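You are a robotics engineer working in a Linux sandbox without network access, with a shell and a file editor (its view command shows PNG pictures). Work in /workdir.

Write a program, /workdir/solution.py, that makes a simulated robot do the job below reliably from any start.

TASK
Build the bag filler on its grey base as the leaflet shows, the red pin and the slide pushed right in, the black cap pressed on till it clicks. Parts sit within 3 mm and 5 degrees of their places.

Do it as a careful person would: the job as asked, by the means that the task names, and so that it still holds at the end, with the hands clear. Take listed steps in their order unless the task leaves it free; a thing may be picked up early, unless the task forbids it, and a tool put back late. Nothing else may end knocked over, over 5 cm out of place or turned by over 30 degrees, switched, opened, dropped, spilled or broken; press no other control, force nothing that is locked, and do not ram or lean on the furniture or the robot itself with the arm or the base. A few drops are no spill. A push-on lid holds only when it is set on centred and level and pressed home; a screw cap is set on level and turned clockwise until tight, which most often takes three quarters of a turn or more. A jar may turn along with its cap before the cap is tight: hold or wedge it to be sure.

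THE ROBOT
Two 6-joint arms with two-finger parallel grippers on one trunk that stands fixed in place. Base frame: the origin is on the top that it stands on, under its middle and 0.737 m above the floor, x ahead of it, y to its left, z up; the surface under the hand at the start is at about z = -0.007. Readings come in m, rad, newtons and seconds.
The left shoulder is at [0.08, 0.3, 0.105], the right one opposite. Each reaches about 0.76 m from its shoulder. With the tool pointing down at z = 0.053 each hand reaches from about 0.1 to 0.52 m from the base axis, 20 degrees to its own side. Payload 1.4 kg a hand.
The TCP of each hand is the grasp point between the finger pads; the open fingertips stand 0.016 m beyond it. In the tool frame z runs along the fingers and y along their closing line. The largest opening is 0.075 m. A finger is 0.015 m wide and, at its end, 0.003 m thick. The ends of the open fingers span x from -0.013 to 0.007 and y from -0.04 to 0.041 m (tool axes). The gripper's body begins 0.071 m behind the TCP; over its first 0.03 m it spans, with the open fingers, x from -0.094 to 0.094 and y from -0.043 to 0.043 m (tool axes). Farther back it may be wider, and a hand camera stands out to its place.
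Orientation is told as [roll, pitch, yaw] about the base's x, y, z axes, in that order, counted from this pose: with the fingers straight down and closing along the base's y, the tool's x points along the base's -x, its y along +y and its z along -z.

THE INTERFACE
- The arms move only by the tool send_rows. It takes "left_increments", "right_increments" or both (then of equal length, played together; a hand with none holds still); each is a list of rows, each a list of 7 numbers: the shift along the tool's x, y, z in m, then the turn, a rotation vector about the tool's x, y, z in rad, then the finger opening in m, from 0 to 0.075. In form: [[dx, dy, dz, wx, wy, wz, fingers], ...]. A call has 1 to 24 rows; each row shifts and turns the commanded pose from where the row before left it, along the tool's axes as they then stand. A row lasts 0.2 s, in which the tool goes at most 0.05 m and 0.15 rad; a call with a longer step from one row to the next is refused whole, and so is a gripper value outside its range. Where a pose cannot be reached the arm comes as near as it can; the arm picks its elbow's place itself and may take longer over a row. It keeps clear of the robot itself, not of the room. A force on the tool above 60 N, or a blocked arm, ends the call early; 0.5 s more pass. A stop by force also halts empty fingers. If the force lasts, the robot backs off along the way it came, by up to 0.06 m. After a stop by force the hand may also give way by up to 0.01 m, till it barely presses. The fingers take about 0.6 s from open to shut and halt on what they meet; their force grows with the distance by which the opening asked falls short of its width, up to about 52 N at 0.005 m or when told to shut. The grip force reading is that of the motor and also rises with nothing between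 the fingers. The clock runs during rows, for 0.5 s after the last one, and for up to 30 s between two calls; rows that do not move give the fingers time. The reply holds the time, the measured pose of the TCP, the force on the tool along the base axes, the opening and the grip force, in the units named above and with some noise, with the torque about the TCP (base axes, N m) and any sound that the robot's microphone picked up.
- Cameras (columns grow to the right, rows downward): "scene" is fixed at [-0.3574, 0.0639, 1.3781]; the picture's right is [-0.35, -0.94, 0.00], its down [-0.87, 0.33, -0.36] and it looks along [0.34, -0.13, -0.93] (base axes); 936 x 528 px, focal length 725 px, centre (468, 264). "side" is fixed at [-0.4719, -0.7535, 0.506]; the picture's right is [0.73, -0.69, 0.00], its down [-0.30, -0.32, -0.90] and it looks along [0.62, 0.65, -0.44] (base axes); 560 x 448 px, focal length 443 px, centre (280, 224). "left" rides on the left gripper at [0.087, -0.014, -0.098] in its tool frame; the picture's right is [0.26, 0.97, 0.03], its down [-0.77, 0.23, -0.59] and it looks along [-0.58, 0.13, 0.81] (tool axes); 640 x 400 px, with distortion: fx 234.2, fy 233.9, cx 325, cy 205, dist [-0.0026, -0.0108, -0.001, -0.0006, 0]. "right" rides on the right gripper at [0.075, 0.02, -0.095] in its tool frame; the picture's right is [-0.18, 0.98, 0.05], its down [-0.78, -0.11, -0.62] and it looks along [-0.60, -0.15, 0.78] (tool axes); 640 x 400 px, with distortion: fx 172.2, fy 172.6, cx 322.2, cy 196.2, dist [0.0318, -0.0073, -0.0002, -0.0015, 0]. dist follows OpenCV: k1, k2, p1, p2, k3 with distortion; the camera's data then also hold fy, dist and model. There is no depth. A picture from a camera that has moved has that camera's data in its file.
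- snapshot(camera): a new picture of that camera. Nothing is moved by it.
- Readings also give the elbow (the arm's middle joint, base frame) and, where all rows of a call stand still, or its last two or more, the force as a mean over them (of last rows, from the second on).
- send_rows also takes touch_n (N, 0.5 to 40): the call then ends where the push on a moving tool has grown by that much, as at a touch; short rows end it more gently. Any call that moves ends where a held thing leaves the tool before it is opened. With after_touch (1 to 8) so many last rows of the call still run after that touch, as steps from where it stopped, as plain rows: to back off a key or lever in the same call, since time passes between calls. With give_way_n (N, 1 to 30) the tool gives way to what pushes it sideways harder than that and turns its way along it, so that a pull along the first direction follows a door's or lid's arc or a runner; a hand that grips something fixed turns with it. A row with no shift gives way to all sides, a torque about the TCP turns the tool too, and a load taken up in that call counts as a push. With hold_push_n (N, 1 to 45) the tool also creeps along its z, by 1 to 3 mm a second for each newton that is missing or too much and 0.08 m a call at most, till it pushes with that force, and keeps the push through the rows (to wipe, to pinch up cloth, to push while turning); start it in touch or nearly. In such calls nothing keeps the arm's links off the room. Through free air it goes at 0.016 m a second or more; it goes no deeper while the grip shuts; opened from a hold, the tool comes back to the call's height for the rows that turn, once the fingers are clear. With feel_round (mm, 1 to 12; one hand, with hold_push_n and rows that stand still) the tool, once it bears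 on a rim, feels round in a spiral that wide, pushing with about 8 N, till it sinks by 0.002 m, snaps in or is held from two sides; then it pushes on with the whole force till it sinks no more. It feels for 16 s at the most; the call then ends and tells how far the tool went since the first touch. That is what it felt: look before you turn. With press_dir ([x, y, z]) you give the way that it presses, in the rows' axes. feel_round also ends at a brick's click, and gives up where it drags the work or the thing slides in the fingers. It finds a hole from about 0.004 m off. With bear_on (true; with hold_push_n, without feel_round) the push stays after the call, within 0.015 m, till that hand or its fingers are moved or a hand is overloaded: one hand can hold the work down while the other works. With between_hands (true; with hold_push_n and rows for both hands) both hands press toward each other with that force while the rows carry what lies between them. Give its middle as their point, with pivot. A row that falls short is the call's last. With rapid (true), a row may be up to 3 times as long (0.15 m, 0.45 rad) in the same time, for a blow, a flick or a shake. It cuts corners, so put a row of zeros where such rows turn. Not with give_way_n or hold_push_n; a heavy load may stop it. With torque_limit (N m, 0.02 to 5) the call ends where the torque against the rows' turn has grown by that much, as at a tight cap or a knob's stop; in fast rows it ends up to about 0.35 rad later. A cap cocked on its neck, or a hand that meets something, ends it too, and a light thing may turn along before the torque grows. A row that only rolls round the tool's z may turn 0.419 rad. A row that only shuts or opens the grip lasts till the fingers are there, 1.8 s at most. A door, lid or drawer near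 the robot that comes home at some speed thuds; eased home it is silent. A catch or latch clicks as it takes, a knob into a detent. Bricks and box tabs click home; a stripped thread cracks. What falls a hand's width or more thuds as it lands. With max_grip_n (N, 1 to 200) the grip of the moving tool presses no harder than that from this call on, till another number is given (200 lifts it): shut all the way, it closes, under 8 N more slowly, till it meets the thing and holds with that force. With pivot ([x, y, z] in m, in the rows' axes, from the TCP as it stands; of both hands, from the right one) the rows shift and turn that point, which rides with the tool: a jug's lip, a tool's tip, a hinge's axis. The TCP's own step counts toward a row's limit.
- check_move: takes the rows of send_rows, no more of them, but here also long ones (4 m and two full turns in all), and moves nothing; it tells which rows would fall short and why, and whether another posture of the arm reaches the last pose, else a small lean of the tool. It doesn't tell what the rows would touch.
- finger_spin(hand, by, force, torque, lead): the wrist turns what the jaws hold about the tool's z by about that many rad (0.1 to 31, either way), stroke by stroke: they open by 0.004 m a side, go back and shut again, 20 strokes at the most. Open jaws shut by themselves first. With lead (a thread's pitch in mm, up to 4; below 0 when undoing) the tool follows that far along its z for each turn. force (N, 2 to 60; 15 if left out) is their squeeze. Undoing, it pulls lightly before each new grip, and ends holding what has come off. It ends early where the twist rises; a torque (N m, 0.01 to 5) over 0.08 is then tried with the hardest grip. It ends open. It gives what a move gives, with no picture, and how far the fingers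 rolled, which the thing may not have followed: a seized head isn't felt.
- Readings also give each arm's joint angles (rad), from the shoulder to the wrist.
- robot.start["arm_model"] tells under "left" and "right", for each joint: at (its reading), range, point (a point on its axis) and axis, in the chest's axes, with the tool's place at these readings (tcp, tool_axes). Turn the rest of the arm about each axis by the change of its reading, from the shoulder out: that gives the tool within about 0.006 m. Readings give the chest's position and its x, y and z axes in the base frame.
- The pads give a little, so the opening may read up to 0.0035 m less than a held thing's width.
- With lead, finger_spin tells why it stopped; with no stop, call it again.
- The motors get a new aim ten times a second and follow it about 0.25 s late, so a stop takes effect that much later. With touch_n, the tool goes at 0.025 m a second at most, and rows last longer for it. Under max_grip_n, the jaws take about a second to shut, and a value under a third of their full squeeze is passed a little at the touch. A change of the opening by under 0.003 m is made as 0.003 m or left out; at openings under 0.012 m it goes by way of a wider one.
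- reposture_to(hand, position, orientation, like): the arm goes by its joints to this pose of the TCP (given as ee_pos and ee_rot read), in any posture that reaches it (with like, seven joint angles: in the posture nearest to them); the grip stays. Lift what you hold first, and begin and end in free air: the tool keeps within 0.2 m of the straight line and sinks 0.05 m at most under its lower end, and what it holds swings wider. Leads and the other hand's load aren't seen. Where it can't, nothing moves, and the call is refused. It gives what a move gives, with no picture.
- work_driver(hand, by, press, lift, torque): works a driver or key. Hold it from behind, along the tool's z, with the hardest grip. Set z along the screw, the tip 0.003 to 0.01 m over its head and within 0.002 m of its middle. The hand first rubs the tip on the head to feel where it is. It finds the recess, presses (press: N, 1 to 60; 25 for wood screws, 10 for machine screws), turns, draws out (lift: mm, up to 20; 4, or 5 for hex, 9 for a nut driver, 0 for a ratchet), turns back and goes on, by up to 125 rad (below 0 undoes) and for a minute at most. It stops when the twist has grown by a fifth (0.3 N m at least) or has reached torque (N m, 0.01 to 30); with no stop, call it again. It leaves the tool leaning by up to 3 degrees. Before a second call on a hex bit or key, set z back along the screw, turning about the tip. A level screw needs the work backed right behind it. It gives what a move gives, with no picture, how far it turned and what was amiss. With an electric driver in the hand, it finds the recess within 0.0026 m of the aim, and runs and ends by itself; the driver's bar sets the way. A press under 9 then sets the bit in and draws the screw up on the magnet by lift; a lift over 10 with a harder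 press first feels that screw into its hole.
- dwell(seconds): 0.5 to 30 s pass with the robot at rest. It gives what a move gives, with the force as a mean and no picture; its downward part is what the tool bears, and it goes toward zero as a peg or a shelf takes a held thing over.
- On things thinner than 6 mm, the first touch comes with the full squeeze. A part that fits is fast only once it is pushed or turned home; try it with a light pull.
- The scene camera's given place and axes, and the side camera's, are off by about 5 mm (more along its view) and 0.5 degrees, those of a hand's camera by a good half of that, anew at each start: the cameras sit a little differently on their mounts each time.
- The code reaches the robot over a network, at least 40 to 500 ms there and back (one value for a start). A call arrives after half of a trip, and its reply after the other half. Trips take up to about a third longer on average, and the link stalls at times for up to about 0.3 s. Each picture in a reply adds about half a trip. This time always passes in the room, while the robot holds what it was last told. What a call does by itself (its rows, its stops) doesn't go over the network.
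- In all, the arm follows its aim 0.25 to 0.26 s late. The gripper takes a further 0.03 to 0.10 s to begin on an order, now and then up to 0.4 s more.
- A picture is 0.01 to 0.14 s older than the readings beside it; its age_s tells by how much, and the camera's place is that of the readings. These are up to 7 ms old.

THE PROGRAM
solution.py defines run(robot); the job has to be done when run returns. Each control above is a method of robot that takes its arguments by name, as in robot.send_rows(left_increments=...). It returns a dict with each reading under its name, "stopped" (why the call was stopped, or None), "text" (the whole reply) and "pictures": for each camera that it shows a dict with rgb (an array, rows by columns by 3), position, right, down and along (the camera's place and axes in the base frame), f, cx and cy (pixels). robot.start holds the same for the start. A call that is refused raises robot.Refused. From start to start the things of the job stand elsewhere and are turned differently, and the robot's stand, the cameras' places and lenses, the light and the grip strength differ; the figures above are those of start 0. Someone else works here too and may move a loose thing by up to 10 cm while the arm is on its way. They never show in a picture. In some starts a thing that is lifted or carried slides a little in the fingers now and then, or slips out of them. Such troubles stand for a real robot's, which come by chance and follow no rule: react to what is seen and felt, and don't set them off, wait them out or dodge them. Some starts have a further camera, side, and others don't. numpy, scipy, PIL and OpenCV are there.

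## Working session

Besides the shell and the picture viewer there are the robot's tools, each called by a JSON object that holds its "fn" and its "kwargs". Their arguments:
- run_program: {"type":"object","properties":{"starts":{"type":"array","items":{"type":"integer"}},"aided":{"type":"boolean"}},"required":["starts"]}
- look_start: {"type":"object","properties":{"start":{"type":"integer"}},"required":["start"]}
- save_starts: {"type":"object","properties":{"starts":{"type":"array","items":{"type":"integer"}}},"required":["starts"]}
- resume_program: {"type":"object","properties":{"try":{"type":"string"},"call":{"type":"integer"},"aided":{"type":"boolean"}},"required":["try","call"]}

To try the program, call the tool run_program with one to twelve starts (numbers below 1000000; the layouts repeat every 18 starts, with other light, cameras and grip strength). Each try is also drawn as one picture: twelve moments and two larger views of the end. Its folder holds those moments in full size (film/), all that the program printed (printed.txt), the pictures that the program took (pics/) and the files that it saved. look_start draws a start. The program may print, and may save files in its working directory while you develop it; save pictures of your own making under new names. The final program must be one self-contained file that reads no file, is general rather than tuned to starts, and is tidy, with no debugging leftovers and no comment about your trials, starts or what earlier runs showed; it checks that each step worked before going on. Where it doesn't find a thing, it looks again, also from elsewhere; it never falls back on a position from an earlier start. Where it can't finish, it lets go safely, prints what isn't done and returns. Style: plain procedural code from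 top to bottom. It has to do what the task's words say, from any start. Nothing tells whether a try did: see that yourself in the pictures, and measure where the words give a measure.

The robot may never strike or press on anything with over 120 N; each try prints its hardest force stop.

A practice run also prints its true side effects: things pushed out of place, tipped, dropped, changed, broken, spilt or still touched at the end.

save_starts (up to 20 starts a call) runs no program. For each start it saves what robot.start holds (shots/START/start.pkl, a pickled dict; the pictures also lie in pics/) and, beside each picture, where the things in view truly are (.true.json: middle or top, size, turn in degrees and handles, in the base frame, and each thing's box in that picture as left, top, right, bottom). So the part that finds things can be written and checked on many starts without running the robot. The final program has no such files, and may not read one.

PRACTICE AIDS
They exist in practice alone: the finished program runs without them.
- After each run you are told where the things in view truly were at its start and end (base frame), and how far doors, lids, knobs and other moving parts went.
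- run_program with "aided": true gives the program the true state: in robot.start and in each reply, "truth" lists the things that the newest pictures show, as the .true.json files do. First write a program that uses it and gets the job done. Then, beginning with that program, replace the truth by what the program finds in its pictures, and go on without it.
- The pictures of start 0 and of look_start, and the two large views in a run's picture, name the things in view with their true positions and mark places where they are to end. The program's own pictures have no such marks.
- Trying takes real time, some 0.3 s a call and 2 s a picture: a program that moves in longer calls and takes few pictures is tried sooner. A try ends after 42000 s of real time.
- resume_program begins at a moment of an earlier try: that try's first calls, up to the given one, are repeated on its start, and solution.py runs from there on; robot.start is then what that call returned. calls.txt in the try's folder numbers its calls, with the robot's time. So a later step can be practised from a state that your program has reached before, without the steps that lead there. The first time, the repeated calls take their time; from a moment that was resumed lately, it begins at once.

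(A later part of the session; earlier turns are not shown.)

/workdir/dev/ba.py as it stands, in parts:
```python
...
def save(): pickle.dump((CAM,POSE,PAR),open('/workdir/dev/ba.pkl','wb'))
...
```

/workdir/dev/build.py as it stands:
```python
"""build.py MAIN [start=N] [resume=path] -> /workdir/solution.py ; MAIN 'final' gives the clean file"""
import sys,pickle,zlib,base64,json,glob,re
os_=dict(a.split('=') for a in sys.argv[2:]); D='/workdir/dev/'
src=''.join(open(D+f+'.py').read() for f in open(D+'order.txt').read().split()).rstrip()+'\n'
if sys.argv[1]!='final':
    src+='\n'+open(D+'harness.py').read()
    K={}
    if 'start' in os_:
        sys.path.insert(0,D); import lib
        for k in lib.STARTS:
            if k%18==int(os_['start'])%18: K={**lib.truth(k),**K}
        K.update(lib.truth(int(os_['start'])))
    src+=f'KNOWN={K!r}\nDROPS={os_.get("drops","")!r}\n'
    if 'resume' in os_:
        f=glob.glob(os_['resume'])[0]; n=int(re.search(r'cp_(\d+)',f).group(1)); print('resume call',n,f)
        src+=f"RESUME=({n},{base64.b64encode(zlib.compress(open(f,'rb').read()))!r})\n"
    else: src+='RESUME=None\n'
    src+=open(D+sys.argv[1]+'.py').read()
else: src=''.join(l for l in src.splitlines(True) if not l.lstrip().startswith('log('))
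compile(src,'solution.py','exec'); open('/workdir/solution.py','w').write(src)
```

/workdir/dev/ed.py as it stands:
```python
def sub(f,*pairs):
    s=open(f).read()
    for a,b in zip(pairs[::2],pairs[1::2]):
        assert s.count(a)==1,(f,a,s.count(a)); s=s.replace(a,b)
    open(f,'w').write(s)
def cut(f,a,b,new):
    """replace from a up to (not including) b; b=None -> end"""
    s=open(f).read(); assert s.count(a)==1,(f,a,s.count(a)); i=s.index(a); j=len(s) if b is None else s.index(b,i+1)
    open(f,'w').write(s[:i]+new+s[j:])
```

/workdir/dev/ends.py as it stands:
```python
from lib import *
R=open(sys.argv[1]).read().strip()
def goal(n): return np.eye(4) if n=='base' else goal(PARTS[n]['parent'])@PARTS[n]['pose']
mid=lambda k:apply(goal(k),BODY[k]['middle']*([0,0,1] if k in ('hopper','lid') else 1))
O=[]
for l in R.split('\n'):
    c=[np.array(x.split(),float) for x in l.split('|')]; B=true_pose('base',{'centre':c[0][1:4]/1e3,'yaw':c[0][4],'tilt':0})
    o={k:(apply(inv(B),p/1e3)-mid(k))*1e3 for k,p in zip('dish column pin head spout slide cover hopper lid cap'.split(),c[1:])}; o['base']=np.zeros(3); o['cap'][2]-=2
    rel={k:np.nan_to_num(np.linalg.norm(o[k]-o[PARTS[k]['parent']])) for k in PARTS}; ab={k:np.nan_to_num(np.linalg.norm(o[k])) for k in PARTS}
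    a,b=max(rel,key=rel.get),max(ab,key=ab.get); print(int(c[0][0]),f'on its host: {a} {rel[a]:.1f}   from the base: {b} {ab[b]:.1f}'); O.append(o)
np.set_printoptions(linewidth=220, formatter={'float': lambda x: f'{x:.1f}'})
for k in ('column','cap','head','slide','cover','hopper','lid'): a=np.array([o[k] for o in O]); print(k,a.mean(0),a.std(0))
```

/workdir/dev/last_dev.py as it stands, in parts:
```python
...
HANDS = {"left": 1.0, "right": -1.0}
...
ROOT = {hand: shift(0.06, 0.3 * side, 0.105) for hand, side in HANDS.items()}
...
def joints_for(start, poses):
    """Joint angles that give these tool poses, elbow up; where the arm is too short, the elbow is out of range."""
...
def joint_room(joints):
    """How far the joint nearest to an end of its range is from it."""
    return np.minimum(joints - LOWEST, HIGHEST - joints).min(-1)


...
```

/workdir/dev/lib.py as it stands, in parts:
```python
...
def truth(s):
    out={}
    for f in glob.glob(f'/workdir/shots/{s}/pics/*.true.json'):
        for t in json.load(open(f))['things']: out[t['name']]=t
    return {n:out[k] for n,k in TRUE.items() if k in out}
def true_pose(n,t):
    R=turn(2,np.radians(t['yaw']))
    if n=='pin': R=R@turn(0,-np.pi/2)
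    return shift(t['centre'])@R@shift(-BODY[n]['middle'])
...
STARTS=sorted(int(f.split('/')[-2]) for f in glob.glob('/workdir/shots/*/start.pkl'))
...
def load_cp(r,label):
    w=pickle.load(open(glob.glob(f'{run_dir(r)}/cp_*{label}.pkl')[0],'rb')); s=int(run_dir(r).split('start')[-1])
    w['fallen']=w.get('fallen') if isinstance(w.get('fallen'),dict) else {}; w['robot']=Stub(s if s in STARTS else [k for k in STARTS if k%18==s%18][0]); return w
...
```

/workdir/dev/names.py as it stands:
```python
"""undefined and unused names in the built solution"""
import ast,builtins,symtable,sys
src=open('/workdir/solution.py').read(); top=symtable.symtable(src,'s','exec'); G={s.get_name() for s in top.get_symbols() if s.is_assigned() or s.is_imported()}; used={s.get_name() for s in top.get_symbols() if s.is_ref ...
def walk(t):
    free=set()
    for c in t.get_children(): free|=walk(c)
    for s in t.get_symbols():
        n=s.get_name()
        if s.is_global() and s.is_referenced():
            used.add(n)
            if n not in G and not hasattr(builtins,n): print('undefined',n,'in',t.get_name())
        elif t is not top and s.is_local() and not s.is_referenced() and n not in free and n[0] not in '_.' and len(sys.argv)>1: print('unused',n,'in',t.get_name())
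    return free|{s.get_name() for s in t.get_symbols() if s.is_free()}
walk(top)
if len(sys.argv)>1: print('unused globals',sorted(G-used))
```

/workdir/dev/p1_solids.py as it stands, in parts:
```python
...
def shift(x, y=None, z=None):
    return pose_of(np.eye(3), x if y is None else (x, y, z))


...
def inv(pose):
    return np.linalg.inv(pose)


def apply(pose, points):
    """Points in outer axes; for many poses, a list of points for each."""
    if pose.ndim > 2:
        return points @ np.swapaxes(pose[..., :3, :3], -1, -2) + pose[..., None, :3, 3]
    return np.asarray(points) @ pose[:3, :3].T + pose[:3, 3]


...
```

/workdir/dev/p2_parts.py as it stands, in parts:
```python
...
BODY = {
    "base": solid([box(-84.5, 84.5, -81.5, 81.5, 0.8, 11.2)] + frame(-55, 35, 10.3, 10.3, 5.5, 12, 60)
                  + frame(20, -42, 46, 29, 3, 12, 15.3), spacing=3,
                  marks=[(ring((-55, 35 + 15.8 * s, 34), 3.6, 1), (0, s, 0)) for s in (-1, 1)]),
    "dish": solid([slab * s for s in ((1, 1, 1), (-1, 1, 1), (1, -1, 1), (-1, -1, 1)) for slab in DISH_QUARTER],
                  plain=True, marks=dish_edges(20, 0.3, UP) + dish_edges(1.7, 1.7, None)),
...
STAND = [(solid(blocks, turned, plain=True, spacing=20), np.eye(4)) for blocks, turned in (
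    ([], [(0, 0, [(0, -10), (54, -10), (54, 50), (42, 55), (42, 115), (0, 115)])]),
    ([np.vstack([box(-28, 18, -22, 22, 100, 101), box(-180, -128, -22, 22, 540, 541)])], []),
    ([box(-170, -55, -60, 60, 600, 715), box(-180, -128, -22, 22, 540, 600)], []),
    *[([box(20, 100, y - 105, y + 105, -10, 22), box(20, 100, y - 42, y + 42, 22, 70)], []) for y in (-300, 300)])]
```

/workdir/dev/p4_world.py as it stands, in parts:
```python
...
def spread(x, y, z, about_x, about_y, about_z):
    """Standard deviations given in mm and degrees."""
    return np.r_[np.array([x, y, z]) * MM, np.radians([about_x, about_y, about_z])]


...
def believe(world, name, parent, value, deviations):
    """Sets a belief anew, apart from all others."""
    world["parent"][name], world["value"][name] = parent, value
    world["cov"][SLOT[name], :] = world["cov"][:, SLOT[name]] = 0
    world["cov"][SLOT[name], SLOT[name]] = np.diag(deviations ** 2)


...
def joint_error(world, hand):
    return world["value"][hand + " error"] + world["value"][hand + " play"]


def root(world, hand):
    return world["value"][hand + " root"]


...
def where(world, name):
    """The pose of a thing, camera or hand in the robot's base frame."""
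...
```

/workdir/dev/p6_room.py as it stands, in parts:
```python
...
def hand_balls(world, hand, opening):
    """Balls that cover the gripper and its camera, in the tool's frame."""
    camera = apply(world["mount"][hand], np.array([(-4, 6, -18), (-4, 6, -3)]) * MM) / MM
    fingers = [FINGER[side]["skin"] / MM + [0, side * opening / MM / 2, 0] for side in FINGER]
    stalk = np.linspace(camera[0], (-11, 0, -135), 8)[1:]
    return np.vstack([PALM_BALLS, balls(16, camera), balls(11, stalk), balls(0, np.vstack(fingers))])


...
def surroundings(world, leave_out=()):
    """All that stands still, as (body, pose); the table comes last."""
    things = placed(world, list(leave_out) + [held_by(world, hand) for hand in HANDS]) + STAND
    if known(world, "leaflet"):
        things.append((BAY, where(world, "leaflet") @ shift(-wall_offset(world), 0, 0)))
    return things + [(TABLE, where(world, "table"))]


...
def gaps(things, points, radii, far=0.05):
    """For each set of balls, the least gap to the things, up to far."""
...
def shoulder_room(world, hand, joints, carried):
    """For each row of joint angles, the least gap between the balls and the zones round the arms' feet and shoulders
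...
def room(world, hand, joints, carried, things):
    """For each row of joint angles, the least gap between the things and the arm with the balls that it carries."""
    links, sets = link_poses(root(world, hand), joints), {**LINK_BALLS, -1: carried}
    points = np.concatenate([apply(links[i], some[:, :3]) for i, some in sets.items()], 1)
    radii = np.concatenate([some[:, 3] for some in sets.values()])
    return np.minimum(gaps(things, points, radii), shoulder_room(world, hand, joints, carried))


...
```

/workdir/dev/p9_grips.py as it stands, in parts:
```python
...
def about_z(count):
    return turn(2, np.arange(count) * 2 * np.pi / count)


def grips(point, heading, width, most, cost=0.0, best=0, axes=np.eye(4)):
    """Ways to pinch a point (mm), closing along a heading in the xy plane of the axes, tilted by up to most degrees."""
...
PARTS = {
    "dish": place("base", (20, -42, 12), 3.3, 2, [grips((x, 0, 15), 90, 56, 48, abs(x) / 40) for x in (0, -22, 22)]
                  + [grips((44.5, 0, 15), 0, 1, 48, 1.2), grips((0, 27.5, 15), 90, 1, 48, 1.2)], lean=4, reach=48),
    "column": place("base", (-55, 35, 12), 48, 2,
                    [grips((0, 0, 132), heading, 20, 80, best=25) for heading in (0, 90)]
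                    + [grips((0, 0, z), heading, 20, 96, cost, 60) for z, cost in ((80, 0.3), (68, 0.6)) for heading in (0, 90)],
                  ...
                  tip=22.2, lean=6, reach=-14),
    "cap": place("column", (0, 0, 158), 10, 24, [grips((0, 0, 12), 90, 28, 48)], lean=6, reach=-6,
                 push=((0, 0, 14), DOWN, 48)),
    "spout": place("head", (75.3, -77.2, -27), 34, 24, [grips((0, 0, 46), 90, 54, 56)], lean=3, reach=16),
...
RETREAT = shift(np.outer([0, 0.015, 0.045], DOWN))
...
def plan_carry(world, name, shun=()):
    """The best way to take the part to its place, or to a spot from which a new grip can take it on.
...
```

```bash
cd /workdir/dev; export OMP_NUM_THREADS=1 OPENBLAS_NUM_THREADS=1; cat >> ends18.txt <<'EOF'
453 336 51 26 -99|291 38 18|379 99 92|374 101 29|344 58 125|291 38 93|372 24 145|367 25 157|367 25 194|367 25 243|379 99 175
454 343 332 23 -95|298 315 15|382 383 89|376 384 26|350 339 121|299 315 89|382 307 142|376 308 154|376 307 191|376 307 240|382 382 172
455 258 -25 24 82|302 -11 16|216 -74 90|222 -76 27|250 -32 122|302 -12 90|220 2 143|227 0 155|227 2 192|228 3 241|217 -74 173
457 290 255 29 -93|247 238 21|328 307 95|322 309 32|298 263 128|248 237 96|331 232 148|325 232 160|326 232 197|326 232 246|328 307 178
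458 291 -119 20 -108|244 -124 12|340 -78 86|335 -76 24|299 -113 119|243 -124 87|323 -152 139|316 -149 151|316 -149 188|315 -150 237|340 -78 169
459 244 311 23 -91|203 292 15|280 365 89|274 366 26|251 318 121|202 290 89|286 288 142|279 289 154|280 289 191|279 288 240|279 364 172
460 320 286 26 -97|276 270 18|362 335 92|356 337 29|328 293 124|276 272 93|359 260 145|353 261 157|354 260 194|354 260 243|362 335 175
EOF
python3 ends.py ends18.txt | tail -14; ls ../runs/065_start461/pics | grep png | tail -30 | tr '\n' ' '; cat p10b_survey.py
```

```text
453 on its host: slide 1.9   from the base: slide 2.0
454 on its host: pin 2.5   from the base: pin 2.5
455 on its host: pin 2.3   from the base: lid 3.6
457 on its host: pin 1.8   from the base: lid 2.4
458 on its host: pin 2.3   from the base: lid 3.2
459 on its host: pin 1.8   from the base: lid 2.2
460 on its host: spout 2.1   from the base: lid 2.4
column [0.5 0.0 0.4] [0.5 0.5 0.0]
cap [1.2 -0.3 0.4] [0.4 0.5 0.0]
head [0.7 0.1 0.1] [0.4 0.5 0.4]
slide [1.3 -0.2 -0.3] [0.5 0.6 0.3]
cover [0.6 0.1 -0.7] [0.6 0.8 0.3]
hopper [1.1 0.5 0.2] [0.6 1.2 0.3]
lid [1.5 0.4 -0.5] [0.8 1.3 0.3]
336_scene.png 340_right.png 341_scene.png 343_right.png 344_scene.png 346_right.png 347_scene.png 349_right.png 350_scene.png 352_right.png 353_scene.png 355_right.png 356_scene.png 358_right.png 359_scene.png 361_right.png 362_scene.png 364_right.png 365_scene.png 367_right.png 368_scene.png 370_right.png 371_scene.png 373_right.png 374_scene.png 376_right.png 377_scene.png 379_right.png 380_scene.png 382_right.png # ---------------------------------------------------------------- keeping track of where things are

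OVERHEAD = [(0, 0, 1), (-1, 0, 1)]
SWINGS = [(0, 0), (-0.75, -0.65), (-1.5, -1.3)], [(0.7, 0.75), (1.35, 1.5)]
SHEET_MARGIN = shift(0, -9 * MM, 0)  # the leaflet is found by its printed frame; its lower edge is this much nearer


def gone(world, views, name):
    """Whether pictures from afar show that the thing no longer lies where it did."""
    pose = where(world, name)
    rated = best_views([past(view, name) for view in views], apply(pose, BODY[name]["middle"]), BODY[name]["radius"])
    return bool(rated) and rated[0][0] > 0.6 and evidence(name, rated, pose)[0] < 0.25


def look_over(world, name):
    """A close picture of where the thing is believed to be, or None if none can be had; and whether it is there."""
    view = look_at(world, HANDS, outline_of(world, name), OVERHEAD[name == "column":], 0.17 + BODY[name]["radius"] / 2)
    if not view:
        return None, name not in world["doubtful"] and not gone(world, usable(world, [see(world, "scene")]), name)
    names = world["built"] if name == "base" else [name]
    slack = spread(6, 6, 3, 8, 8, 5) if name in world["fallen"] else spread(6, 6, 1, 1, 1, 5)
    if name in PARTS and top_under(world, where(world, name)[None, :3, 3])[0] == TOPS["board"]:
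        recognise(world, [view], ["board"], [unsure(world, "board", spread(8, 8, 0, 0, 0, 2))])
    if not recognise(world, [view], names, [unsure(world, name, slack)]) or name in PARTS and sunk(world, name):
        return view, False
    rated = [(1.0, clear) for clear in usable(world, [view])]
    return view, has_colour(world, [view], name) and (not rated or evidence(name, rated, where(world, name))[0] > 0.45)


def next_spot(world, name, views, last, looked):
    """Where to look for a lost thing: by turns where little is seen near its last place, and where it seems to be."""
    views = usable(world, views)
    if len(looked) % 2 and views:
        spots = likely_tiles(world, name, views, PATCHES[name][0][2] * MM, 0.04)
    else:
        spots = apply(where(world, "table"), TOP[::6, ::6].reshape(-1, 3) + 0.015 * UP)
        spots = spots[gaps(surroundings(world, ["board", "base"])[:-1], spots[:, None], 0.0) > 0.01]
        seen = np.minimum(sum(clarity(view, spots)[1] for view in views), 1)
        spots = spots[np.argsort(0.07 * len(looked) * seen + np.linalg.norm(spots - last, axis=1))]
    return next((spot for spot in spots if all(np.linalg.norm((spot - other)[:2]) > 0.07 for other in looked)), last)


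def locate(world, name, views=()):
    """Makes sure by a close look of where the thing is, and searches for it if it is not there. Tells whether it is found."""
    views, looked, last = list(views), [], where(world, name)[:3, 3] * [1, 1, 0]
    for _ in range(14):
        if known(world, name):
            view, there = look_over(world, name)
            if there:
                world["doubtful"].discard(name)
                return True
            forget(world, name)
        else:
            looked.append(next_spot(world, name, views, last, looked))
            view = look_at(world, HANDS, looked[-1] + 0.03 * about_z(6)[:, :3, 0], OVERHEAD, 0.26)
        views += [view] * bool(view) + [see(world, "scene")]
        if find(world, name, views) > 0.9:
            world["doubtful"].discard(name)
    return False


def look_round(world, swings):
    """Pictures from high over the table, with the arms swung in turn. The left one minds a wall not yet seen."""
    views = []
    for pair in swings:
        for hand, swing in zip(HANDS, pair):
            joints = LOOKOUT + np.eye(6)[0] * (min(swing, 0) if hand == "left" and not known(world, "leaflet") else swing)
            if room(world, hand, joints[None], carried_by(world, hand, 0.075), surroundings(world))[0] < 0.025:
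                joints = LOOKOUT
            if travel(world, hand, joints):
                views.append(see(world, hand))
        views.append(see(world, "scene"))
    return views


def find_arm_errors(world, views):
    """Fits the known things to the hands' pictures. The first fit is the least sure, so each is tried as the first."""
    shapes, results = shapes_of([name for name in BODY if known(world, name)]), [(0.0, world)]
    for first in range(len(views)):
        score, fitted = 0.0, world
        for view in views[first:] + views[:first]:
            match, after = fit(at_readings(fitted, view["read"]), view, shapes)
            if match > 0.5:
                score, fitted = score + match - 0.45, after
        results.append((score, fitted))
    log("arm errors", np.array([result[0] for result in results]) * 100)
    world.update(at_readings(max(results, key=lambda result: result[0])[1], world["read"]))


def survey(world):
    """Finds all things, and the arms' errors with them. Gives the names of the parts that are not found."""
    for hand in HANDS:
        fit_fingers(world, {**view_of(world["robot"].start["pictures"][hand]), "camera": hand + " camera"}, hand)
    views = [see(world, "scene")]
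    for hand in HANDS:
        rise(world, hand)
    for swings, enough in zip(SWINGS, (0.9, 0.6)):
        fresh = look_round(world, swings)
        views += fresh
        for name in ("hopper", "spout", "head", "lid"):
            if not known(world, name) and find(world, name, views, 0.8, 2):
                world["doubtful"].discard(name)
        find_arm_errors(world, [view for view in fresh if view["camera"] != "scene camera"])
        for name in ("board", "leaflet"):
            if not known(world, name):
                find(world, name, views, enough)
    world["value"]["leaflet"] = world["value"]["leaflet"] @ SHEET_MARGIN
    for name in ("base", "hopper", "spout", "head", "lid", "slide", "cover", "dish", "column", "cap", "pin"):
        if not known(world, name) and find(world, name, views) > 0.85 and name != "column":
            world["doubtful"].discard(name)
    doubtful = sorted(world["doubtful"], key=lambda name: -BODY[name]["corners"][:, 2].max())
    missing = [name for name in doubtful if not locate(world, name, views)]
    world.update(rightmost=min([pose[1, 3] for _, pose in placed(world)], default=0.0), wall=wall_offset(world))
    for hand in HANDS if known(world, "base") else ():
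        park(world, OTHER[hand])
        for side in ((0, HANDS[hand], 1.5), (-1, 0, 0.8)):
            view = look_at(world, [hand], outline_of(world, "base"), [side], 0.24)
            if view and not see_work(world, view) and not locate(world, "base"):
                return missing + ["base"]
    return missing


def check_table(world):
    """Looks from afar whether the work and the loose parts still lie where they did, and finds those that don't."""
    views = usable(world, [see(world, "scene")])
    for name in ["base"] + loose_parts(world):
        if gone(world, views, name):
            locate(world, name)


def find_hole(world):
    """Turns the column's frame so that its cross hole runs along y, as close looks show. Tells whether they do."""
    near = np.stack(np.meshgrid([-1.5, 0, 1.5], 0, np.arange(-3, 3.1, 1.5)), -1).reshape(-1, 1, 3)
    darkness = np.full(2, np.nan)
    for rising in (0.6, 0.9, 0.4, 0.7):
        pose = where(world, "column")
        headings = np.pi / 4 + np.arange(4) * np.pi / 2 if np.isnan(darkness).sum() != 1 else np.pi * (np.isnan(darkness[0]) / 2 + np.arange(2))
        sides = (pose @ turn(2, headings))[:, :3, 0] + 0.7 * rising * UP
        view = look_at(world, HANDS, apply(pose, [(0, 0, 0.022), (0, 0, 0.04)]), sides, 0.15)
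        if not view or not recognise(world, [view], ["column"]):
            continue
        camera = where(world, view["camera"])
        for i, face in enumerate(where(world, "column") @ about_z(4)):
            mouth = apply(face, [(0, 0.012, 0.022)])
            if unit(camera[:3, 3] - mouth) @ face[:3, 1] > 0.35 and unhidden(camera[:3, 3], mouth, blockers(world, view)):
                inner, outer = (np.log(sample(view["tone"], project(view, apply(inv(camera) @ face, points * MM))).mean(2))
                                for points in (ring((0, 10, 22), radius, 1)[0] + near for radius in (1.7, 6)))
                darkness[i % 2] = np.fmax(darkness[i % 2], (np.quantile(outer, 0.25, axis=1) - inner.mean(1)).max())
        across = np.diff(np.nan_to_num(darkness, nan=0.05))[0]
        if abs(across) > 0.07:
            world["value"]["column"] = world["value"]["column"] @ turn(2, np.pi / 2 * (across > 0))
            return True
    return False
```

View /workdir/runs/065_start461/film.png

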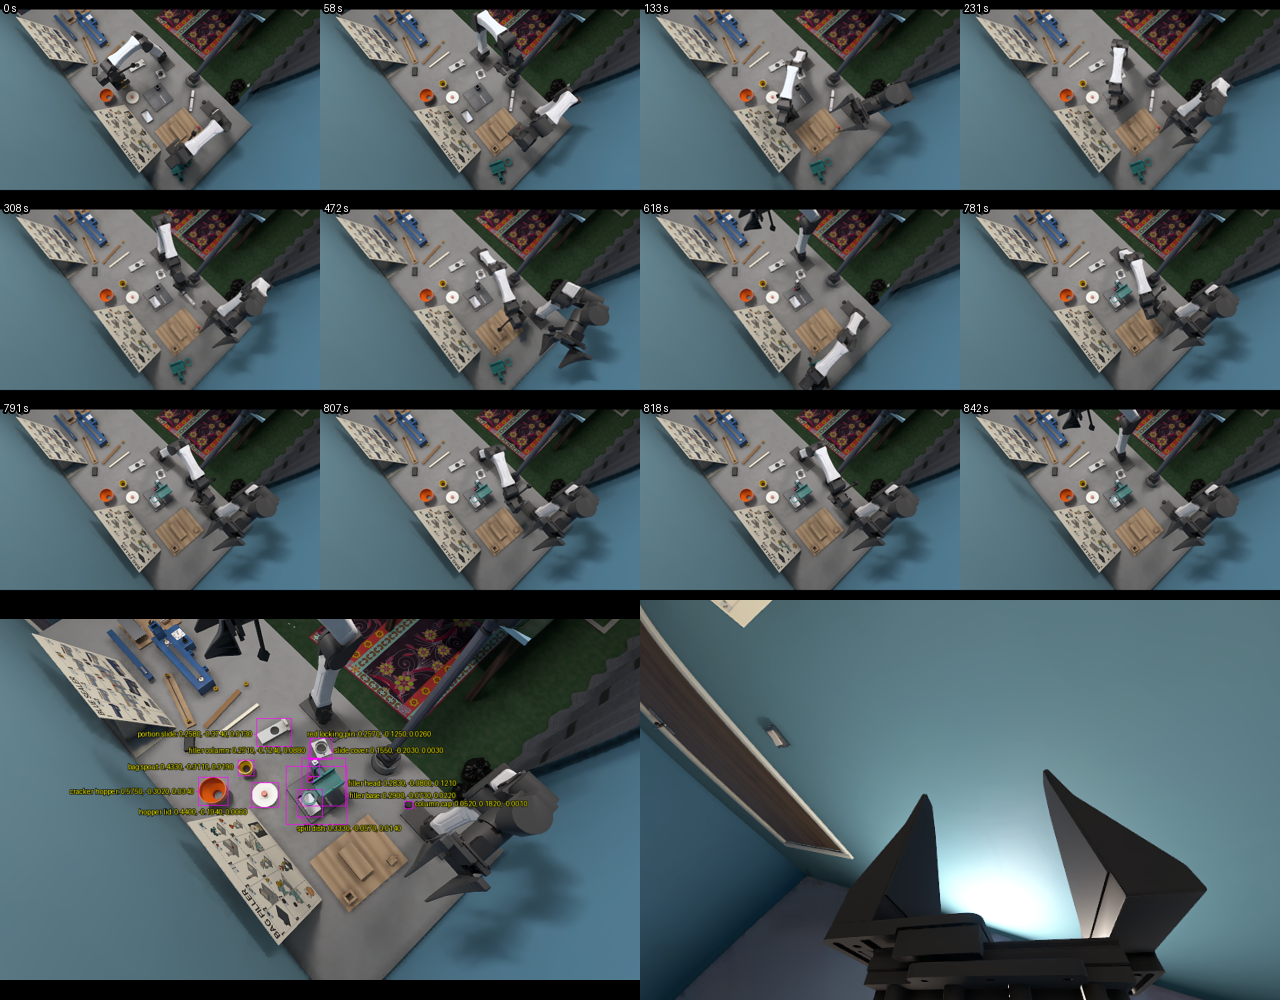

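```bash
cd /workdir/dev; export OMP_NUM_THREADS=1 OPENBLAS_NUM_THREADS=1; python3 - <<'EOF'
from PIL import Image
ims=[Image.open(f'../runs/065_start461/pics/{n}_right.png').crop((200,40,440,220)).resize((480,360),Image.LANCZOS) for n in (340,355)]
a=Image.new('RGB',(960,360)); [a.paste(im,(480*i,0)) for i,im in enumerate(ims)]; a=a.point(lambda v:min(255,int(255*(v/255)**0.6))); a.save('/workdir/v/a.png')
EOF
sed -n '/^def load_cp/,/^def /p' lib.py; cat p6_room.py | sed -n 1,112p
```

```text
def load_cp(r,label):
    w=pickle.load(open(glob.glob(f'{run_dir(r)}/cp_*{label}.pkl')[0],'rb')); s=int(run_dir(r).split('start')[-1])
    w['fallen']=w.get('fallen') if isinstance(w.get('fallen'),dict) else {}; w['robot']=Stub(s if s in STARTS else [k for k in STARTS if k%18==s%18][0]); return w
def reads_at(r,n):
# ---------------------------------------------------------------- room to move

def balls(radius, centres):
    return np.c_[np.array(centres, float), np.full(len(centres), radius)] * MM


LINK_BALLS = {1: balls(52, [(0, 0, z) for z in range(130, 280, 45)]),
              2: balls(48, [(x, 0, 55) for x in range(0, 250, 49)]),
              3: balls(46, [(35, 0, 10), (74, 0, 0), (74, 0, 50), (20, 0, 45)])}
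PALM_BALLS = np.vstack([balls(20, [(x, y, -71) for x in (-80, -56, -32, -8) for y in (-27, 0, 27)]),
                        balls(36, [(-44, 0, z) for z in (-105, -130, -155)])])
BAY = solid([box(-900, -500, -900, 500, -50, 900), box(-900, 1200, 105, 500, -50, 900),
             box(590, 1200, -125, 105, -50, 280)], plain=True, spacing=100)
TABLE = solid([box(-2000, 2000, -2000, 2000, -500, 0)], plain=True, spacing=500)


def hand_balls(world, hand, opening):
    """Balls that cover the gripper and its camera, in the tool's frame."""
    camera = apply(world["mount"][hand], np.array([(-4, 6, -18), (-4, 6, -3)]) * MM) / MM
    fingers = [FINGER[side]["skin"] / MM + [0, side * opening / MM / 2, 0] for side in FINGER]
    stalk = np.linspace(camera[0], (-11, 0, -135), 8)[1:]
    return np.vstack([PALM_BALLS, balls(16, camera), balls(11, stalk), balls(0, np.vstack(fingers))])


def held_by(world, hand):
    return next((name for name in BODY if world["parent"][name] == hand), None)


def wall_offset(world):
    """How far the side wall of the leaflet's bay must lie beyond its nearest possible place.

    It is well beyond all things as they are laid out, and just beyond those that get near it later."""
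    ends = [(body["radius"] if "wall" in world and body["radius"] < 0.09 else 0.09)
            - apply(inv(where(world, "leaflet")) @ pose, body["middle"])[0] for body, pose in placed(world) + STAND]
    return max(world.get("wall", 0.0), max(ends) - 0.5)


def surroundings(world, leave_out=()):
    """All that stands still, as (body, pose); the table comes last."""
    things = placed(world, list(leave_out) + [held_by(world, hand) for hand in HANDS]) + STAND
    if known(world, "leaflet"):
        things.append((BAY, where(world, "leaflet") @ shift(-wall_offset(world), 0, 0)))
    return things + [(TABLE, where(world, "table"))]


def arm_at(world, hand, pose, opening=0.075):
    """The arm's links, elbow, camera and gripper as they are with the tool in this pose."""
    links = link_poses(root(world, hand), joints_for(root(world, hand), pose))
    return [*zip(ARM_LINKS, links), (ELBOW, links[2]), (CAMERA, pose @ world["mount"][hand]), *gripper(pose, opening)]


def other_arm(world, hand):
    other = OTHER[hand]
    held = [(BODY[name], where(world, name)) for name in BODY if world["parent"][name] == other]
    return arm_at(world, other, where(world, other), world["opening"][other]) + held


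def gaps(things, points, radii, far=0.05):
    """For each set of balls, the least gap to the things, up to far."""
    flat, reach = points.reshape(-1, 3), np.broadcast_to(radii, points.shape[:-1]).ravel()
    result, squares = np.full(len(flat), far), np.einsum("ij,ij->i", flat, flat)
    for body, pose in things:
        middle = apply(pose, body["middle"])
        near = np.flatnonzero(squares - 2 * flat @ middle + middle @ middle < (body["radius"] + reach + far) ** 2)
        for some in (near[batch] for batch in batches(len(near), 20000)):
            result[some] = np.minimum(result[some], distance(body, apply(inv(pose), flat[some])) - reach[some])
    return result.reshape(points.shape[:-1]).min(-1)


def headroom(world, hand, joints, carried):
    """For each row of joint angles, how high the balls are over the tallest thing whose place is in doubt."""
    tops = [BODY[name]["corners"][:, 2].max() for name in world["doubtful"]]
    if "base" in world["doubtful"]:
        tops += [apply(inv(where(world, "base")) @ where(world, name), BODY[name]["corners"])[:, 2].max() for name in world["built"]]
    lowest = (apply(tool_pose(root(world, hand), joints), carried[:, :3])[..., 2] - carried[:, 3]).min(1)
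    return lowest - where(world, "table")[2, 3] - max(tops, default=0.0)


def shoulder_room(world, hand, joints, carried):
    """For each row of joint angles, the least gap between the balls and the zones round the arms' feet and shoulders
    that the robot keeps out of. Each zone is what lies within a radius of a box. The wrist keeps off the swing's axis."""
    links = link_poses(ROOT[hand], joints - joint_error(world, hand))
    zones = [(links[0], (8, 0, -3), (0, 27, 0), 41), (links[1], (0, 0, 22), (0, 0, 22), 51),
             (links[1], (0, 0, 132), (0, 0, 132), 42), (ROOT[OTHER[hand]], (0, 0, 0), (15, 15, 0), 55)]
    zones += [(ROOT[side], (0, 0, -63), (11, 85, 0), 35) for side in HANDS]
    result = (inv(links[0]) @ links[4])[:, None, 0, 3] - 0.05
    for pose, middle, half, radius in zones:
        beyond = np.maximum(np.abs(apply(inv(pose) @ links[-1], carried[:, :3]) / MM - middle) - half, 0)
        result = np.minimum(result, (np.sqrt(np.einsum("...i,...i", beyond, beyond)) - radius) * MM - carried[:, 3])
    return result.min(1)


def room(world, hand, joints, carried, things):
    """For each row of joint angles, the least gap between the things and the arm with the balls that it carries."""
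    links, sets = link_poses(root(world, hand), joints), {**LINK_BALLS, -1: carried}
    points = np.concatenate([apply(links[i], some[:, :3]) for i, some in sets.items()], 1)
    radii = np.concatenate([some[:, 3] for some in sets.values()])
    return np.minimum(gaps(things, points, radii), shoulder_room(world, hand, joints, carried))


def carried_by(world, hand, opening):
    carried, held = hand_balls(world, hand, opening), held_by(world, hand)
    if held:
        carried = np.vstack([carried, balls(0, apply(world["value"][held], BODY[held]["skin"]) / MM)])
    return carried


def reachable(world, hand, joints, spare=0.0):
    return joint_room(joints - joint_error(world, hand)) > spare


def densely(start, end, step=0.02):
```

View /workdir/v/a.png

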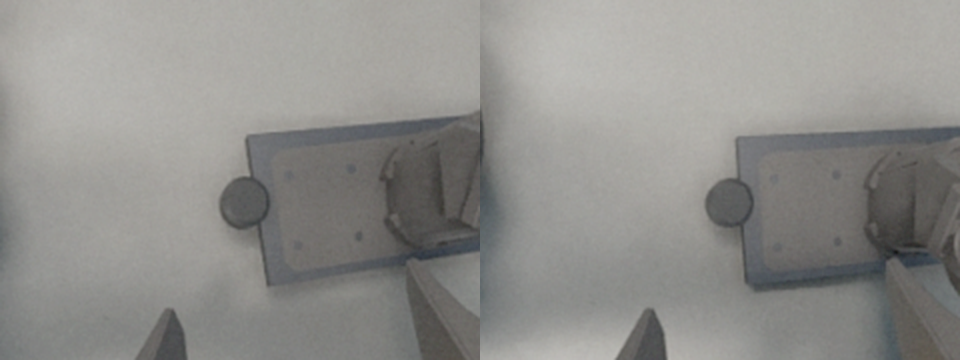

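{"fn": "save_starts", "kwargs": {"starts": [461,2009,2027,2045,2063,2081,2099,2117,2135,2153,2171,2189]}}

```text
shots/461: start.pkl, pics/000_scene.true.json, pics/000_right.true.json, pics/000_left.true.json, pics/000_side.true.json
shots/2009: start.pkl, pics/000_scene.true.json, pics/000_right.true.json, pics/000_left.true.json, pics/000_side.true.json
shots/2027: start.pkl, pics/000_scene.true.json, pics/000_right.true.json, pics/000_left.true.json, pics/000_side.true.json
shots/2045: start.pkl, pics/000_scene.true.json, pics/000_right.true.json, pics/000_left.true.json, pics/000_side.true.json
shots/2063: start.pkl, pics/000_scene.true.json, pics/000_right.true.json, pics/000_left.true.json, pics/000_side.true.json
shots/2081: start.pkl, pics/000_scene.true.json, pics/000_right.true.json, pics/000_left.true.json, pics/000_side.true.json
shots/2099: start.pkl, pics/000_scene.true.json, pics/000_right.true.json, pics/000_left.true.json, pics/000_side.true.json
shots/2117: start.pkl, pics/000_scene.true.json, pics/000_right.true.json, pics/000_left.true.json, pics/000_side.true.json
shots/2135: start.pkl, pics/000_scene.true.json, pics/000_right.true.json, pics/000_left.true.json, pics/000_side.true.json
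start 2153: the simulator could not run this start; take another
shots/2171: start.pkl, pics/000_scene.true.json, pics/000_right.true.json, pics/000_left.true.json, pics/000_side.true.json
shots/2189: start.pkl, pics/000_scene.true.json, pics/000_right.true.json, pics/000_left.true.json, pics/000_side.true.json
```

```bash
cd /workdir/dev; export OMP_NUM_THREADS=1 OPENBLAS_NUM_THREADS=1; cat > t.py <<'EOF'
from lib import *
import lib
print(len(STARTS))
print([(s,(np.array(lib.truth(s)['cap']['centre'][:2])*1e3).astype(int).tolist()) for s in STARTS if s%18==11 and 'cap' in lib.truth(s)])
near={}
for s in STARTS:
    for n,t in lib.truth(s).items():
        if n in PARTS and t['tilt']<10:
            g=gaps(STAND,apply(true_pose(n,t),BODY[n]['skin']),0.0)
            if g<0.02: near.setdefault((s%18,n),[]).append(int(g*1e3))
print(near)
w=load_cp('061_start443','cap'); P=where(w,'cap')
for x,y in ((69,166),(52,170),(52,174),(52,178),(52,182),(30,182),(90,182),(114,220)):
    Q=P.copy(); Q[:2,3]=x/1e3,y/1e3; believe(w,'cap','table',inv(where(w,'table'))@Q,spread(1,1,.3,.2,.2,2)); w['failed']={h:[] for h in HANDS}
    p=plan_carry(w,'cap'); print(x,y,p['hand'],round(p['cost'],1))
print(ROOT['left'][:3,3])
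EOF
python3 t.py
```

```text
76
[(11, [69, 166]), (29, [59, 167]), (47, [64, 167]), (101, [69, 166]), (119, [15, 152]), (461, [52, 182]), (1001, [-24, 193]), (1019, [69, 166]), (2009, [69, 166]), (2027, [44, 157]), (2045, [69, 166]), (2063, [58, 169]), (2081, [69, 166]), (2099, [69, 166]), (2117, [63, 169]), (2135, [-3, 247]), (2171, [61, 168]), (2189, [-33, 130])]
{(0, 'dish'): [11, 11, 11, 11, 11], (8, 'slide'): [19, 19, 19], (10, 'spout'): [8, 8, 8, 8, 8], (11, 'cap'): [15, 14, 14, 15, 0, 15, 15, 15, 12, 15, 15, 12, 9, 13], (11, 'cover'): [15, 15, 15, 15, 15, 15, 15, 15, 15, 15, 15, 15, 15, 15, 15, 15, 15, 15], (12, 'slide'): [18, 18, 18, 18], (14, 'slide'): [-6, -6, -6], (17, 'dish'): [8, 8, 8]}
69 166 left 6.2
52 170 left 12.0
52 174 left 16.1
52 178 left inf
52 182 left inf
30 182 left inf
90 182 left 13.1
114 220 left 6.4
[0.06 0.3  0.1 ]
```

```bash
cd /workdir/dev; export OMP_NUM_THREADS=1 OPENBLAS_NUM_THREADS=1; cat > t.py <<'EOF'
from lib import *
w=load_cp('061_start443','cap'); P=where(w,'cap'); w['failed']={h:[] for h in HANDS}
def put(x,y):
    Q=P.copy(); Q[:2,3]=x/1e3,y/1e3; believe(w,'cap','table',inv(where(w,'table'))@Q,spread(1,1,.3,.2,.2,2)); return Q
for x,y in ((52,182),(30,182),(-3,247),(4,215),(4,300),(-24,193),(-33,130),(15,152)):
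    Q=put(x,y); p=plan_carry(w,'cap'); print(x,y,p['hand'],round(p['cost'],1))
    if p['cost']<14: continue
    things=surroundings(w,['cap'])
    for hand in HANDS:
      for off,most in ((0,48),(0,72),(6,72)):
        best=(-9,)
        for k,g in enumerate(grips((off,0,12),90,28,most)):
            if k%3!=1: continue
            tools=Q@about_z(48)@g['pose']; st=np.concatenate([tools@RETREAT[:,None],[shift(0,0,.05)@tools]]); J=joints_for(root(w,hand),st)
            sl=joint_room(J-joint_error(w,hand)); ok=sl.min(0)>0.03
            if not ok.any(): continue
            B=hand_balls(w,hand,g['opening']); fr=np.array([room(w,hand,j[ok],B,things) for j in J]); i=fr.min(0).argmax()
            if fr[:,i].min()>best[0]: best=(fr[:,i].min(),(fr[:,i]*1e3).round(),(np.array([shoulder_room(w,hand,j[ok][[i]],B)[0] for j in J])*1e3).round(),sl[:,ok][:,i].min().round(2),tools[ok][i][:3,2].round(1))
        if len(best)>1: print('   ',hand,off,most,*best[1:])
EOF
python3 t.py
```

```text
52 182 left inf
    left 0 48 [-10.  -5.   0. -11.] [-10.  -5.   0. -11.] 0.26 [-0.   0.3 -1. ]
    left 0 72 [-10.  -5.   0. -11.] [-10.  -5.   0. -11.] 0.26 [-0.   0.3 -1. ]
    left 6 72 [-5. -1.  6. -5.] [-5. -1.  6. -5.] 0.26 [-0.   0.3 -1. ]
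    right 0 48 [ -9.  -8. -11.  -3.] [-9. -2. 15. -3.] 0.79 [ 0.3  0.6 -0.8]
    right 0 72 [ -9.  -8. -11.  -3.] [-9. -2. 15. -3.] 0.79 [ 0.3  0.6 -0.8]
    right 6 72 [-8. -1.  3.  0.] [-8. -1. 16.  0.] 0.83 [ 0.3  0.5 -0.8]
30 182 left inf
    left 0 48 [ -6.   2.  -3. -10.] [  6.   5.  15. -10.] 0.12 [ 0.5  0.4 -0.8]
    left 0 72 [ -6.   2.  -3. -10.] [  6.   5.  15. -10.] 0.12 [ 0.5  0.4 -0.8]
    left 6 72 [-1.  2. -5. -5.] [10. 10. 21. -5.] 0.11 [ 0.5  0.4 -0.8]
    right 0 48 [-6. -5.  2.  4.] [2. 2. 2. 4.] 0.16 [-0.  0. -1.]
    right 0 72 [-6. -5.  2.  4.] [2. 2. 2. 4.] 0.16 [-0.  0. -1.]
    right 6 72 [-2. -2.  2.  9.] [3. 2. 2. 9.] 0.03 [-0.1 -0.1 -1. ]
-3 247 left inf
    left 0 48 [-7.  1. 10. -8.] [-7.  1. 10. -8.] 0.12 [ 0.5  0.5 -0.8]
    left 0 72 [-7.  1. 10. -8.] [-7.  1. 10. -8.] 0.12 [ 0.5  0.5 -0.8]
    left 6 72 [-2.  5. 15. -4.] [-2.  5. 15. -4.] 0.11 [ 0.5  0.5 -0.8]
    right 0 48 [-19. -10. -14. -10.] [-19.  -6.   7. -10.] 0.8 [-0.   0.7 -0.7]
    right 0 72 [-14. -18.  -9.  -9.] [-14.  -8.  -1.  -9.] 0.84 [-0.1  0.8 -0.6]
    right 6 72 [-17. -13. -10. -13.] [-17. -10.  -2. -13.] 0.84 [-0.1  0.8 -0.6]
4 215 left 15.1
    left 0 48 [-1.  8. 17. -4.] [ 1.  8. 17. -4.] 0.03 [ 0.6  0.2 -0.8]
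    left 0 72 [-1.  8. 17. -4.] [ 1.  8. 17. -4.] 0.03 [ 0.6  0.2 -0.8]
    left 6 72 [ 1. 11. 21. -1.] [ 7. 12. 21. -1.] 0.11 [ 0.6  0.3 -0.8]
    right 0 48 [-11.  -8. -10.   3.] [-6. -1. 10.  8.] 0.78 [ 0.1  0.6 -0.8]
    right 0 72 [-11.  -8. -10.   3.] [-6. -1. 10.  8.] 0.78 [ 0.1  0.6 -0.8]
    right 6 72 [-11. -10.  -8.   1.] [-6.  5. 22. 11.] 0.73 [ 0.3  0.5 -0.8]
4 300 left inf
    left 0 48 [-15.  -6.   3. -14.] [-11.  -6.   3. -14.] 0.12 [ 0.5  0.6 -0.7]
    left 0 72 [-15.  -6.   3. -14.] [-11.  -6.   3. -14.] 0.12 [ 0.5  0.6 -0.7]
    left 6 72 [-14.  -9.   3. -12.] [-14.  -9.   3. -12.] 0.11 [ 0.4  0.5 -0.8]
    right 0 48 [-34. -29. -31. -24.] [-34. -21.   3. -24.] 0.31 [ 0.5  0.6 -0.7]
    right 0 72 [-32. -26. -33. -26.] [-32. -19.   2. -26.] 0.7 [ 0.3  0.8 -0.6]
    right 6 72 [-29. -24. -31. -28.] [-29. -17.   3. -28.] 0.76 [ 0.1  0.9 -0.4]
-24 193 right 2.1
-33 130 right 2.3
15 152 right 2.0
```

```bash
cd /workdir/dev; export OMP_NUM_THREADS=1 OPENBLAS_NUM_THREADS=1; cat > t.py <<'EOF'
from ed import sub
sub('p9_grips.py','''[grips((0, 0, 12), 90, 28, 48)], lean=6, reach=-6,
                 push=''','''[grips((0, 0, 12), 90, 28, 48), grips((7, 0, 13), 90, 28, 48, 5)],
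                 lean=6, reach=-6, push=''')
EOF
python3 t.py; cat > t.py <<'EOF'
from lib import *
w=load_cp('061_start443','cap'); P=where(w,'cap'); w['failed']={h:[] for h in HANDS}
for x,y in ((69,166),(52,170),(52,174),(52,178),(52,182),(60,182),(30,182),(-3,247),(4,215)):
    Q=P.copy(); Q[:2,3]=x/1e3,y/1e3; believe(w,'cap','table',inv(where(w,'table'))@Q,spread(1,1,.3,.2,.2,2))
    p=plan_carry(w,'cap'); print(x,y,p['hand'],round(p['cost'],1),round(p['grip']['cost'],1),len(p['spots']),end=' | ')
EOF
python3 t.py; sed -n '/^def route/,$p' p6_room.py
```

```text
69 166 left 6.2 0.8 1 | 52 170 left 10.8 5.1 1 | 52 174 left 11.9 5.9 1 | 52 178 left 18.3 6.2 1 | 52 182 left 22.0 6.2 1 | 60 182 left 20.8 6.2 1 | 30 182 right 18.8 5.5 0 | -3 247 left 18.9 6.5 1 | 4 215 left 13.6 6.5 1 | def route(world, hand, goal):
    """Corners of a free way, in joint angles, from where the arm is to the goal; None if none is found.

    The way may be as tight as its ends are, and has to widen with the distance from them."""
    ends = np.array([true_joints(world, hand), goal])
    carried, things = carried_by(world, hand, world["opening"][hand]), surroundings(world) + other_arm(world, hand)
    tight, low = room(world, hand, ends, carried, things), headroom(world, hand, ends, carried)

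    def free(joints):
        offsets = tool_pose(root(world, hand), joints)[:, None] - tool_pose(root(world, hand), ends)
        wider = slope * np.linalg.norm(offsets * [0.07, 0.07, 0.07, 1], axis=(2, 3))
        gap, height = (np.maximum(tight, 0) + wider).min(1), (low + 2 * wider).min(1)
        return ((room(world, hand, joints, carried, things) > np.minimum(gap - 2.5 * MM, 0.018))
                & (headroom(world, hand, joints, carried) > np.minimum(height - 2.5 * MM, 0.038)))

    for width, slope in ((0.5, 0.25), (1.0, 0.15), (1.5, 0.06)) if tight[1] > -2.5 * MM else ():
        if free(densely(*ends, 0.04)[1:]).all():
            return ends
        share = np.clip(world["dice"].uniform(-0.4, 1.4, (160, 1)), 0, 1)
        detour = world["dice"].normal([0, -0.3, -0.15, 0.1, 0, 0], [0.2, 0.3, 0.3, 0.3, 0.2, 0.2], (160, 6))
        nodes = ends[0] + share * (ends[1] - ends[0]) + width * detour * world["dice"].uniform(0.3, 1, (160, 1))
        nodes = nodes[reachable(world, hand, nodes, 0.05)]
        corners = shortest_way(np.vstack([ends, nodes[free(nodes)]]), free)
        if corners is not None:
            return corners
    return None
```

```bash
cd /workdir/dev; sed -i 's/grips((7, 0, 13), 90, 28, 48, 5)/grips((7, 0, 13), 90, 28, 48, 7)/' p9_grips.py; grep -n -A1 '"cap": place' p9_grips.py; python3 build.py m6; python3 names.py
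```

```text
49:    "cap": place("column", (0, 0, 158), 10, 24, [grips((0, 0, 12), 90, 28, 48), grips((7, 0, 13), 90, 28, 48, 7)],
50-                 lean=6, reach=-6, push=((0, 0, 14), DOWN, 48)),
undefined lead in state
```

{"fn": "run_program", "kwargs": {"starts": [461,2135,2189], "aided": true}}

```text
start 461: the program ran to its end; ended at 1649 s after 673 calls; force stops 0; side effects: none; picture: runs/067_start461/film.png
truly, at the start (base frame, m): filler base middle [0.291, -0.073, 0.022], turned 86.0 degrees; spill dish middle [0.445, -0.011, 0.002], turned -96.0 degrees; filler column middle [0.116, 0.111, 0.006], turned -50.0 degrees; red locking pin middle [0.236, 0.289, 0.016], turned -91.0 degrees; filler head middle [0.488, 0.419, 0.021], turned -109.0 degrees; bag spout middle [0.433, -0.311, 0.019], turned -109.0 degrees; portion slide middle [0.258, -0.374, 0.013], turned -98.0 degrees; slide cover middle [0.155, -0.203, 0.003], turned -107.0 degrees; cracker hopper middle [0.575, -0.302, 0.034], turned -92.0 degrees; hopper lid middle [0.44, -0.194, 0.006], turned -75.0 degrees; column cap middle [0.052, 0.182, -0.001], turned -149.0 degrees; filler parts board middle [0.334, 0.218, 0.007], turned -91.0 degrees; insulating bar middle [0.329, -0.51, -0.002], turned 2.0 degrees; black arm grip middle [0.539, -0.552, 0.001], turned -126.0 degrees; jaw cover middle [0.351, -0.592, -0.003], turned 13.0 degrees; filler leaflet middle [0.615, 0.023, 0.125], turned -90.0 degrees
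truly, at the end (base frame, m): filler base middle [0.291, -0.073, 0.022], turned 86.0 degrees; spill dish middle [0.333, -0.057, 0.014], turned -94.0 degrees; filler column middle [0.252, -0.124, 0.088], turned 86.0 degrees; red locking pin middle [0.257, -0.124, 0.026], turned 74.0 degrees; filler head middle [0.283, -0.08, 0.121], turned 86.0 degrees; bag spout middle [0.333, -0.056, 0.088], turned -83.0 degrees; portion slide middle [0.251, -0.048, 0.141], turned 86.0 degrees; slide cover middle [0.257, -0.049, 0.153], turned 86.0 degrees; cracker hopper middle [0.257, -0.048, 0.19], turned -39.0 degrees; hopper lid middle [0.258, -0.048, 0.239], turned -34.0 degrees; column cap middle [0.252, -0.123, 0.171], turned -108.0 degrees
the bag filler is built

start 2135: the program ran to its end; ended at 1175 s after 529 calls; force stops 0; side effects: none; picture: runs/067_start2135/film.png
truly, at the start (base frame, m): filler base middle [0.291, -0.073, 0.022], turned 86.0 degrees; spill dish middle [0.445, -0.011, 0.002], turned -96.0 degrees; filler column middle [0.109, 0.15, 0.006], turned -146.0 degrees; red locking pin middle [0.236, 0.289, 0.016], turned -91.0 degrees; filler head middle [0.478, 0.421, 0.021], turned -108.0 degrees; bag spout middle [0.433, -0.311, 0.019], turned -109.0 degrees; portion slide middle [0.258, -0.374, 0.013], turned -98.0 degrees; slide cover middle [0.155, -0.203, 0.003], turned -107.0 degrees; cracker hopper middle [0.575, -0.302, 0.034], turned -92.0 degrees; hopper lid middle [0.44, -0.194, 0.006], turned -75.0 degrees; column cap middle [-0.003, 0.247, -0.001], turned 170.0 degrees; filler parts board middle [0.334, 0.218, 0.007], turned -91.0 degrees; insulating bar middle [0.329, -0.51, -0.002], turned 2.0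 degrees; black arm grip middle [0.539, -0.552, 0.001], turned -126.0 degrees; jaw cover middle [0.351, -0.592, -0.003], turned 13.0 degrees; filler leaflet middle [0.615, 0.023, 0.125], turned -90.0 degrees
truly, at the end (base frame, m): filler base middle [0.288, -0.075, 0.022], turned 84.0 degrees; spill dish middle [0.331, -0.06, 0.014], turned -96.0 degrees; filler column middle [0.248, -0.126, 0.088], turned 84.0 degrees; red locking pin middle [0.253, -0.127, 0.026], turned 72.0 degrees; filler head middle [0.28, -0.082, 0.121], turned 84.0 degrees; bag spout middle [0.331, -0.059, 0.089], turned -115.0 degrees; portion slide middle [0.249, -0.049, 0.141], turned 84.0 degrees; slide cover middle [0.255, -0.051, 0.153], turned -96.0 degrees; cracker hopper middle [0.255, -0.051, 0.19], turned -25.0 degrees; hopper lid middle [0.254, -0.05, 0.239], turned -35.0 degrees; column cap middle [0.248, -0.125, 0.171], turned 77.0 degrees
the bag filler is built

start 2189: the program ran to its end; ended at 1084 s after 516 calls; force stops 0; side effects: none; picture: runs/067_start2189/film.png
truly, at the start (base frame, m): filler base middle [0.291, -0.073, 0.022], turned 86.0 degrees; spill dish middle [0.445, -0.011, 0.002], turned -96.0 degrees; filler column middle [0.12, 0.141, 0.006], turned -112.0 degrees; red locking pin middle [0.236, 0.289, 0.016], turned -91.0 degrees; filler head middle [0.482, 0.42, 0.021], turned -109.0 degrees; bag spout middle [0.433, -0.311, 0.019], turned -109.0 degrees; portion slide middle [0.258, -0.374, 0.013], turned -98.0 degrees; slide cover middle [0.155, -0.203, 0.003], turned -107.0 degrees; cracker hopper middle [0.575, -0.302, 0.034], turned -92.0 degrees; hopper lid middle [0.44, -0.194, 0.006], turned -75.0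 degrees; column cap middle [-0.033, 0.13, -0.001], turned 171.0 degrees; filler parts board middle [0.334, 0.218, 0.007], turned -91.0 degrees; insulating bar middle [0.329, -0.51, -0.002], turned 2.0 degrees; black arm grip middle [0.539, -0.552, 0.001], turned -126.0 degrees; jaw cover middle [0.351, -0.592, -0.003], turned 13.0 degrees; filler leaflet middle [0.615, 0.023, 0.125], turned -90.0 degrees
truly, at the end (base frame, m): filler base middle [0.291, -0.073, 0.022], turned 86.0 degrees; spill dish middle [0.334, -0.055, 0.014], turned -94.0 degrees; filler column middle [0.252, -0.124, 0.088], turned 86.0 degrees; filler head middle [0.283, -0.08, 0.121], turned 86.0 degrees; bag spout middle [0.334, -0.056, 0.089], turned -113.0 degrees; portion slide middle [0.251, -0.047, 0.141], turned 86.0 degrees; slide cover middle [0.257, -0.049, 0.153], turned 86.0 degrees; cracker hopper middle [0.257, -0.048, 0.19], turned -39.0 degrees; hopper lid middle [0.258, -0.047, 0.239], turned -34.0 degrees; column cap middle [0.252, -0.123, 0.171], turned 17.0 degrees
the bag filler is built
```

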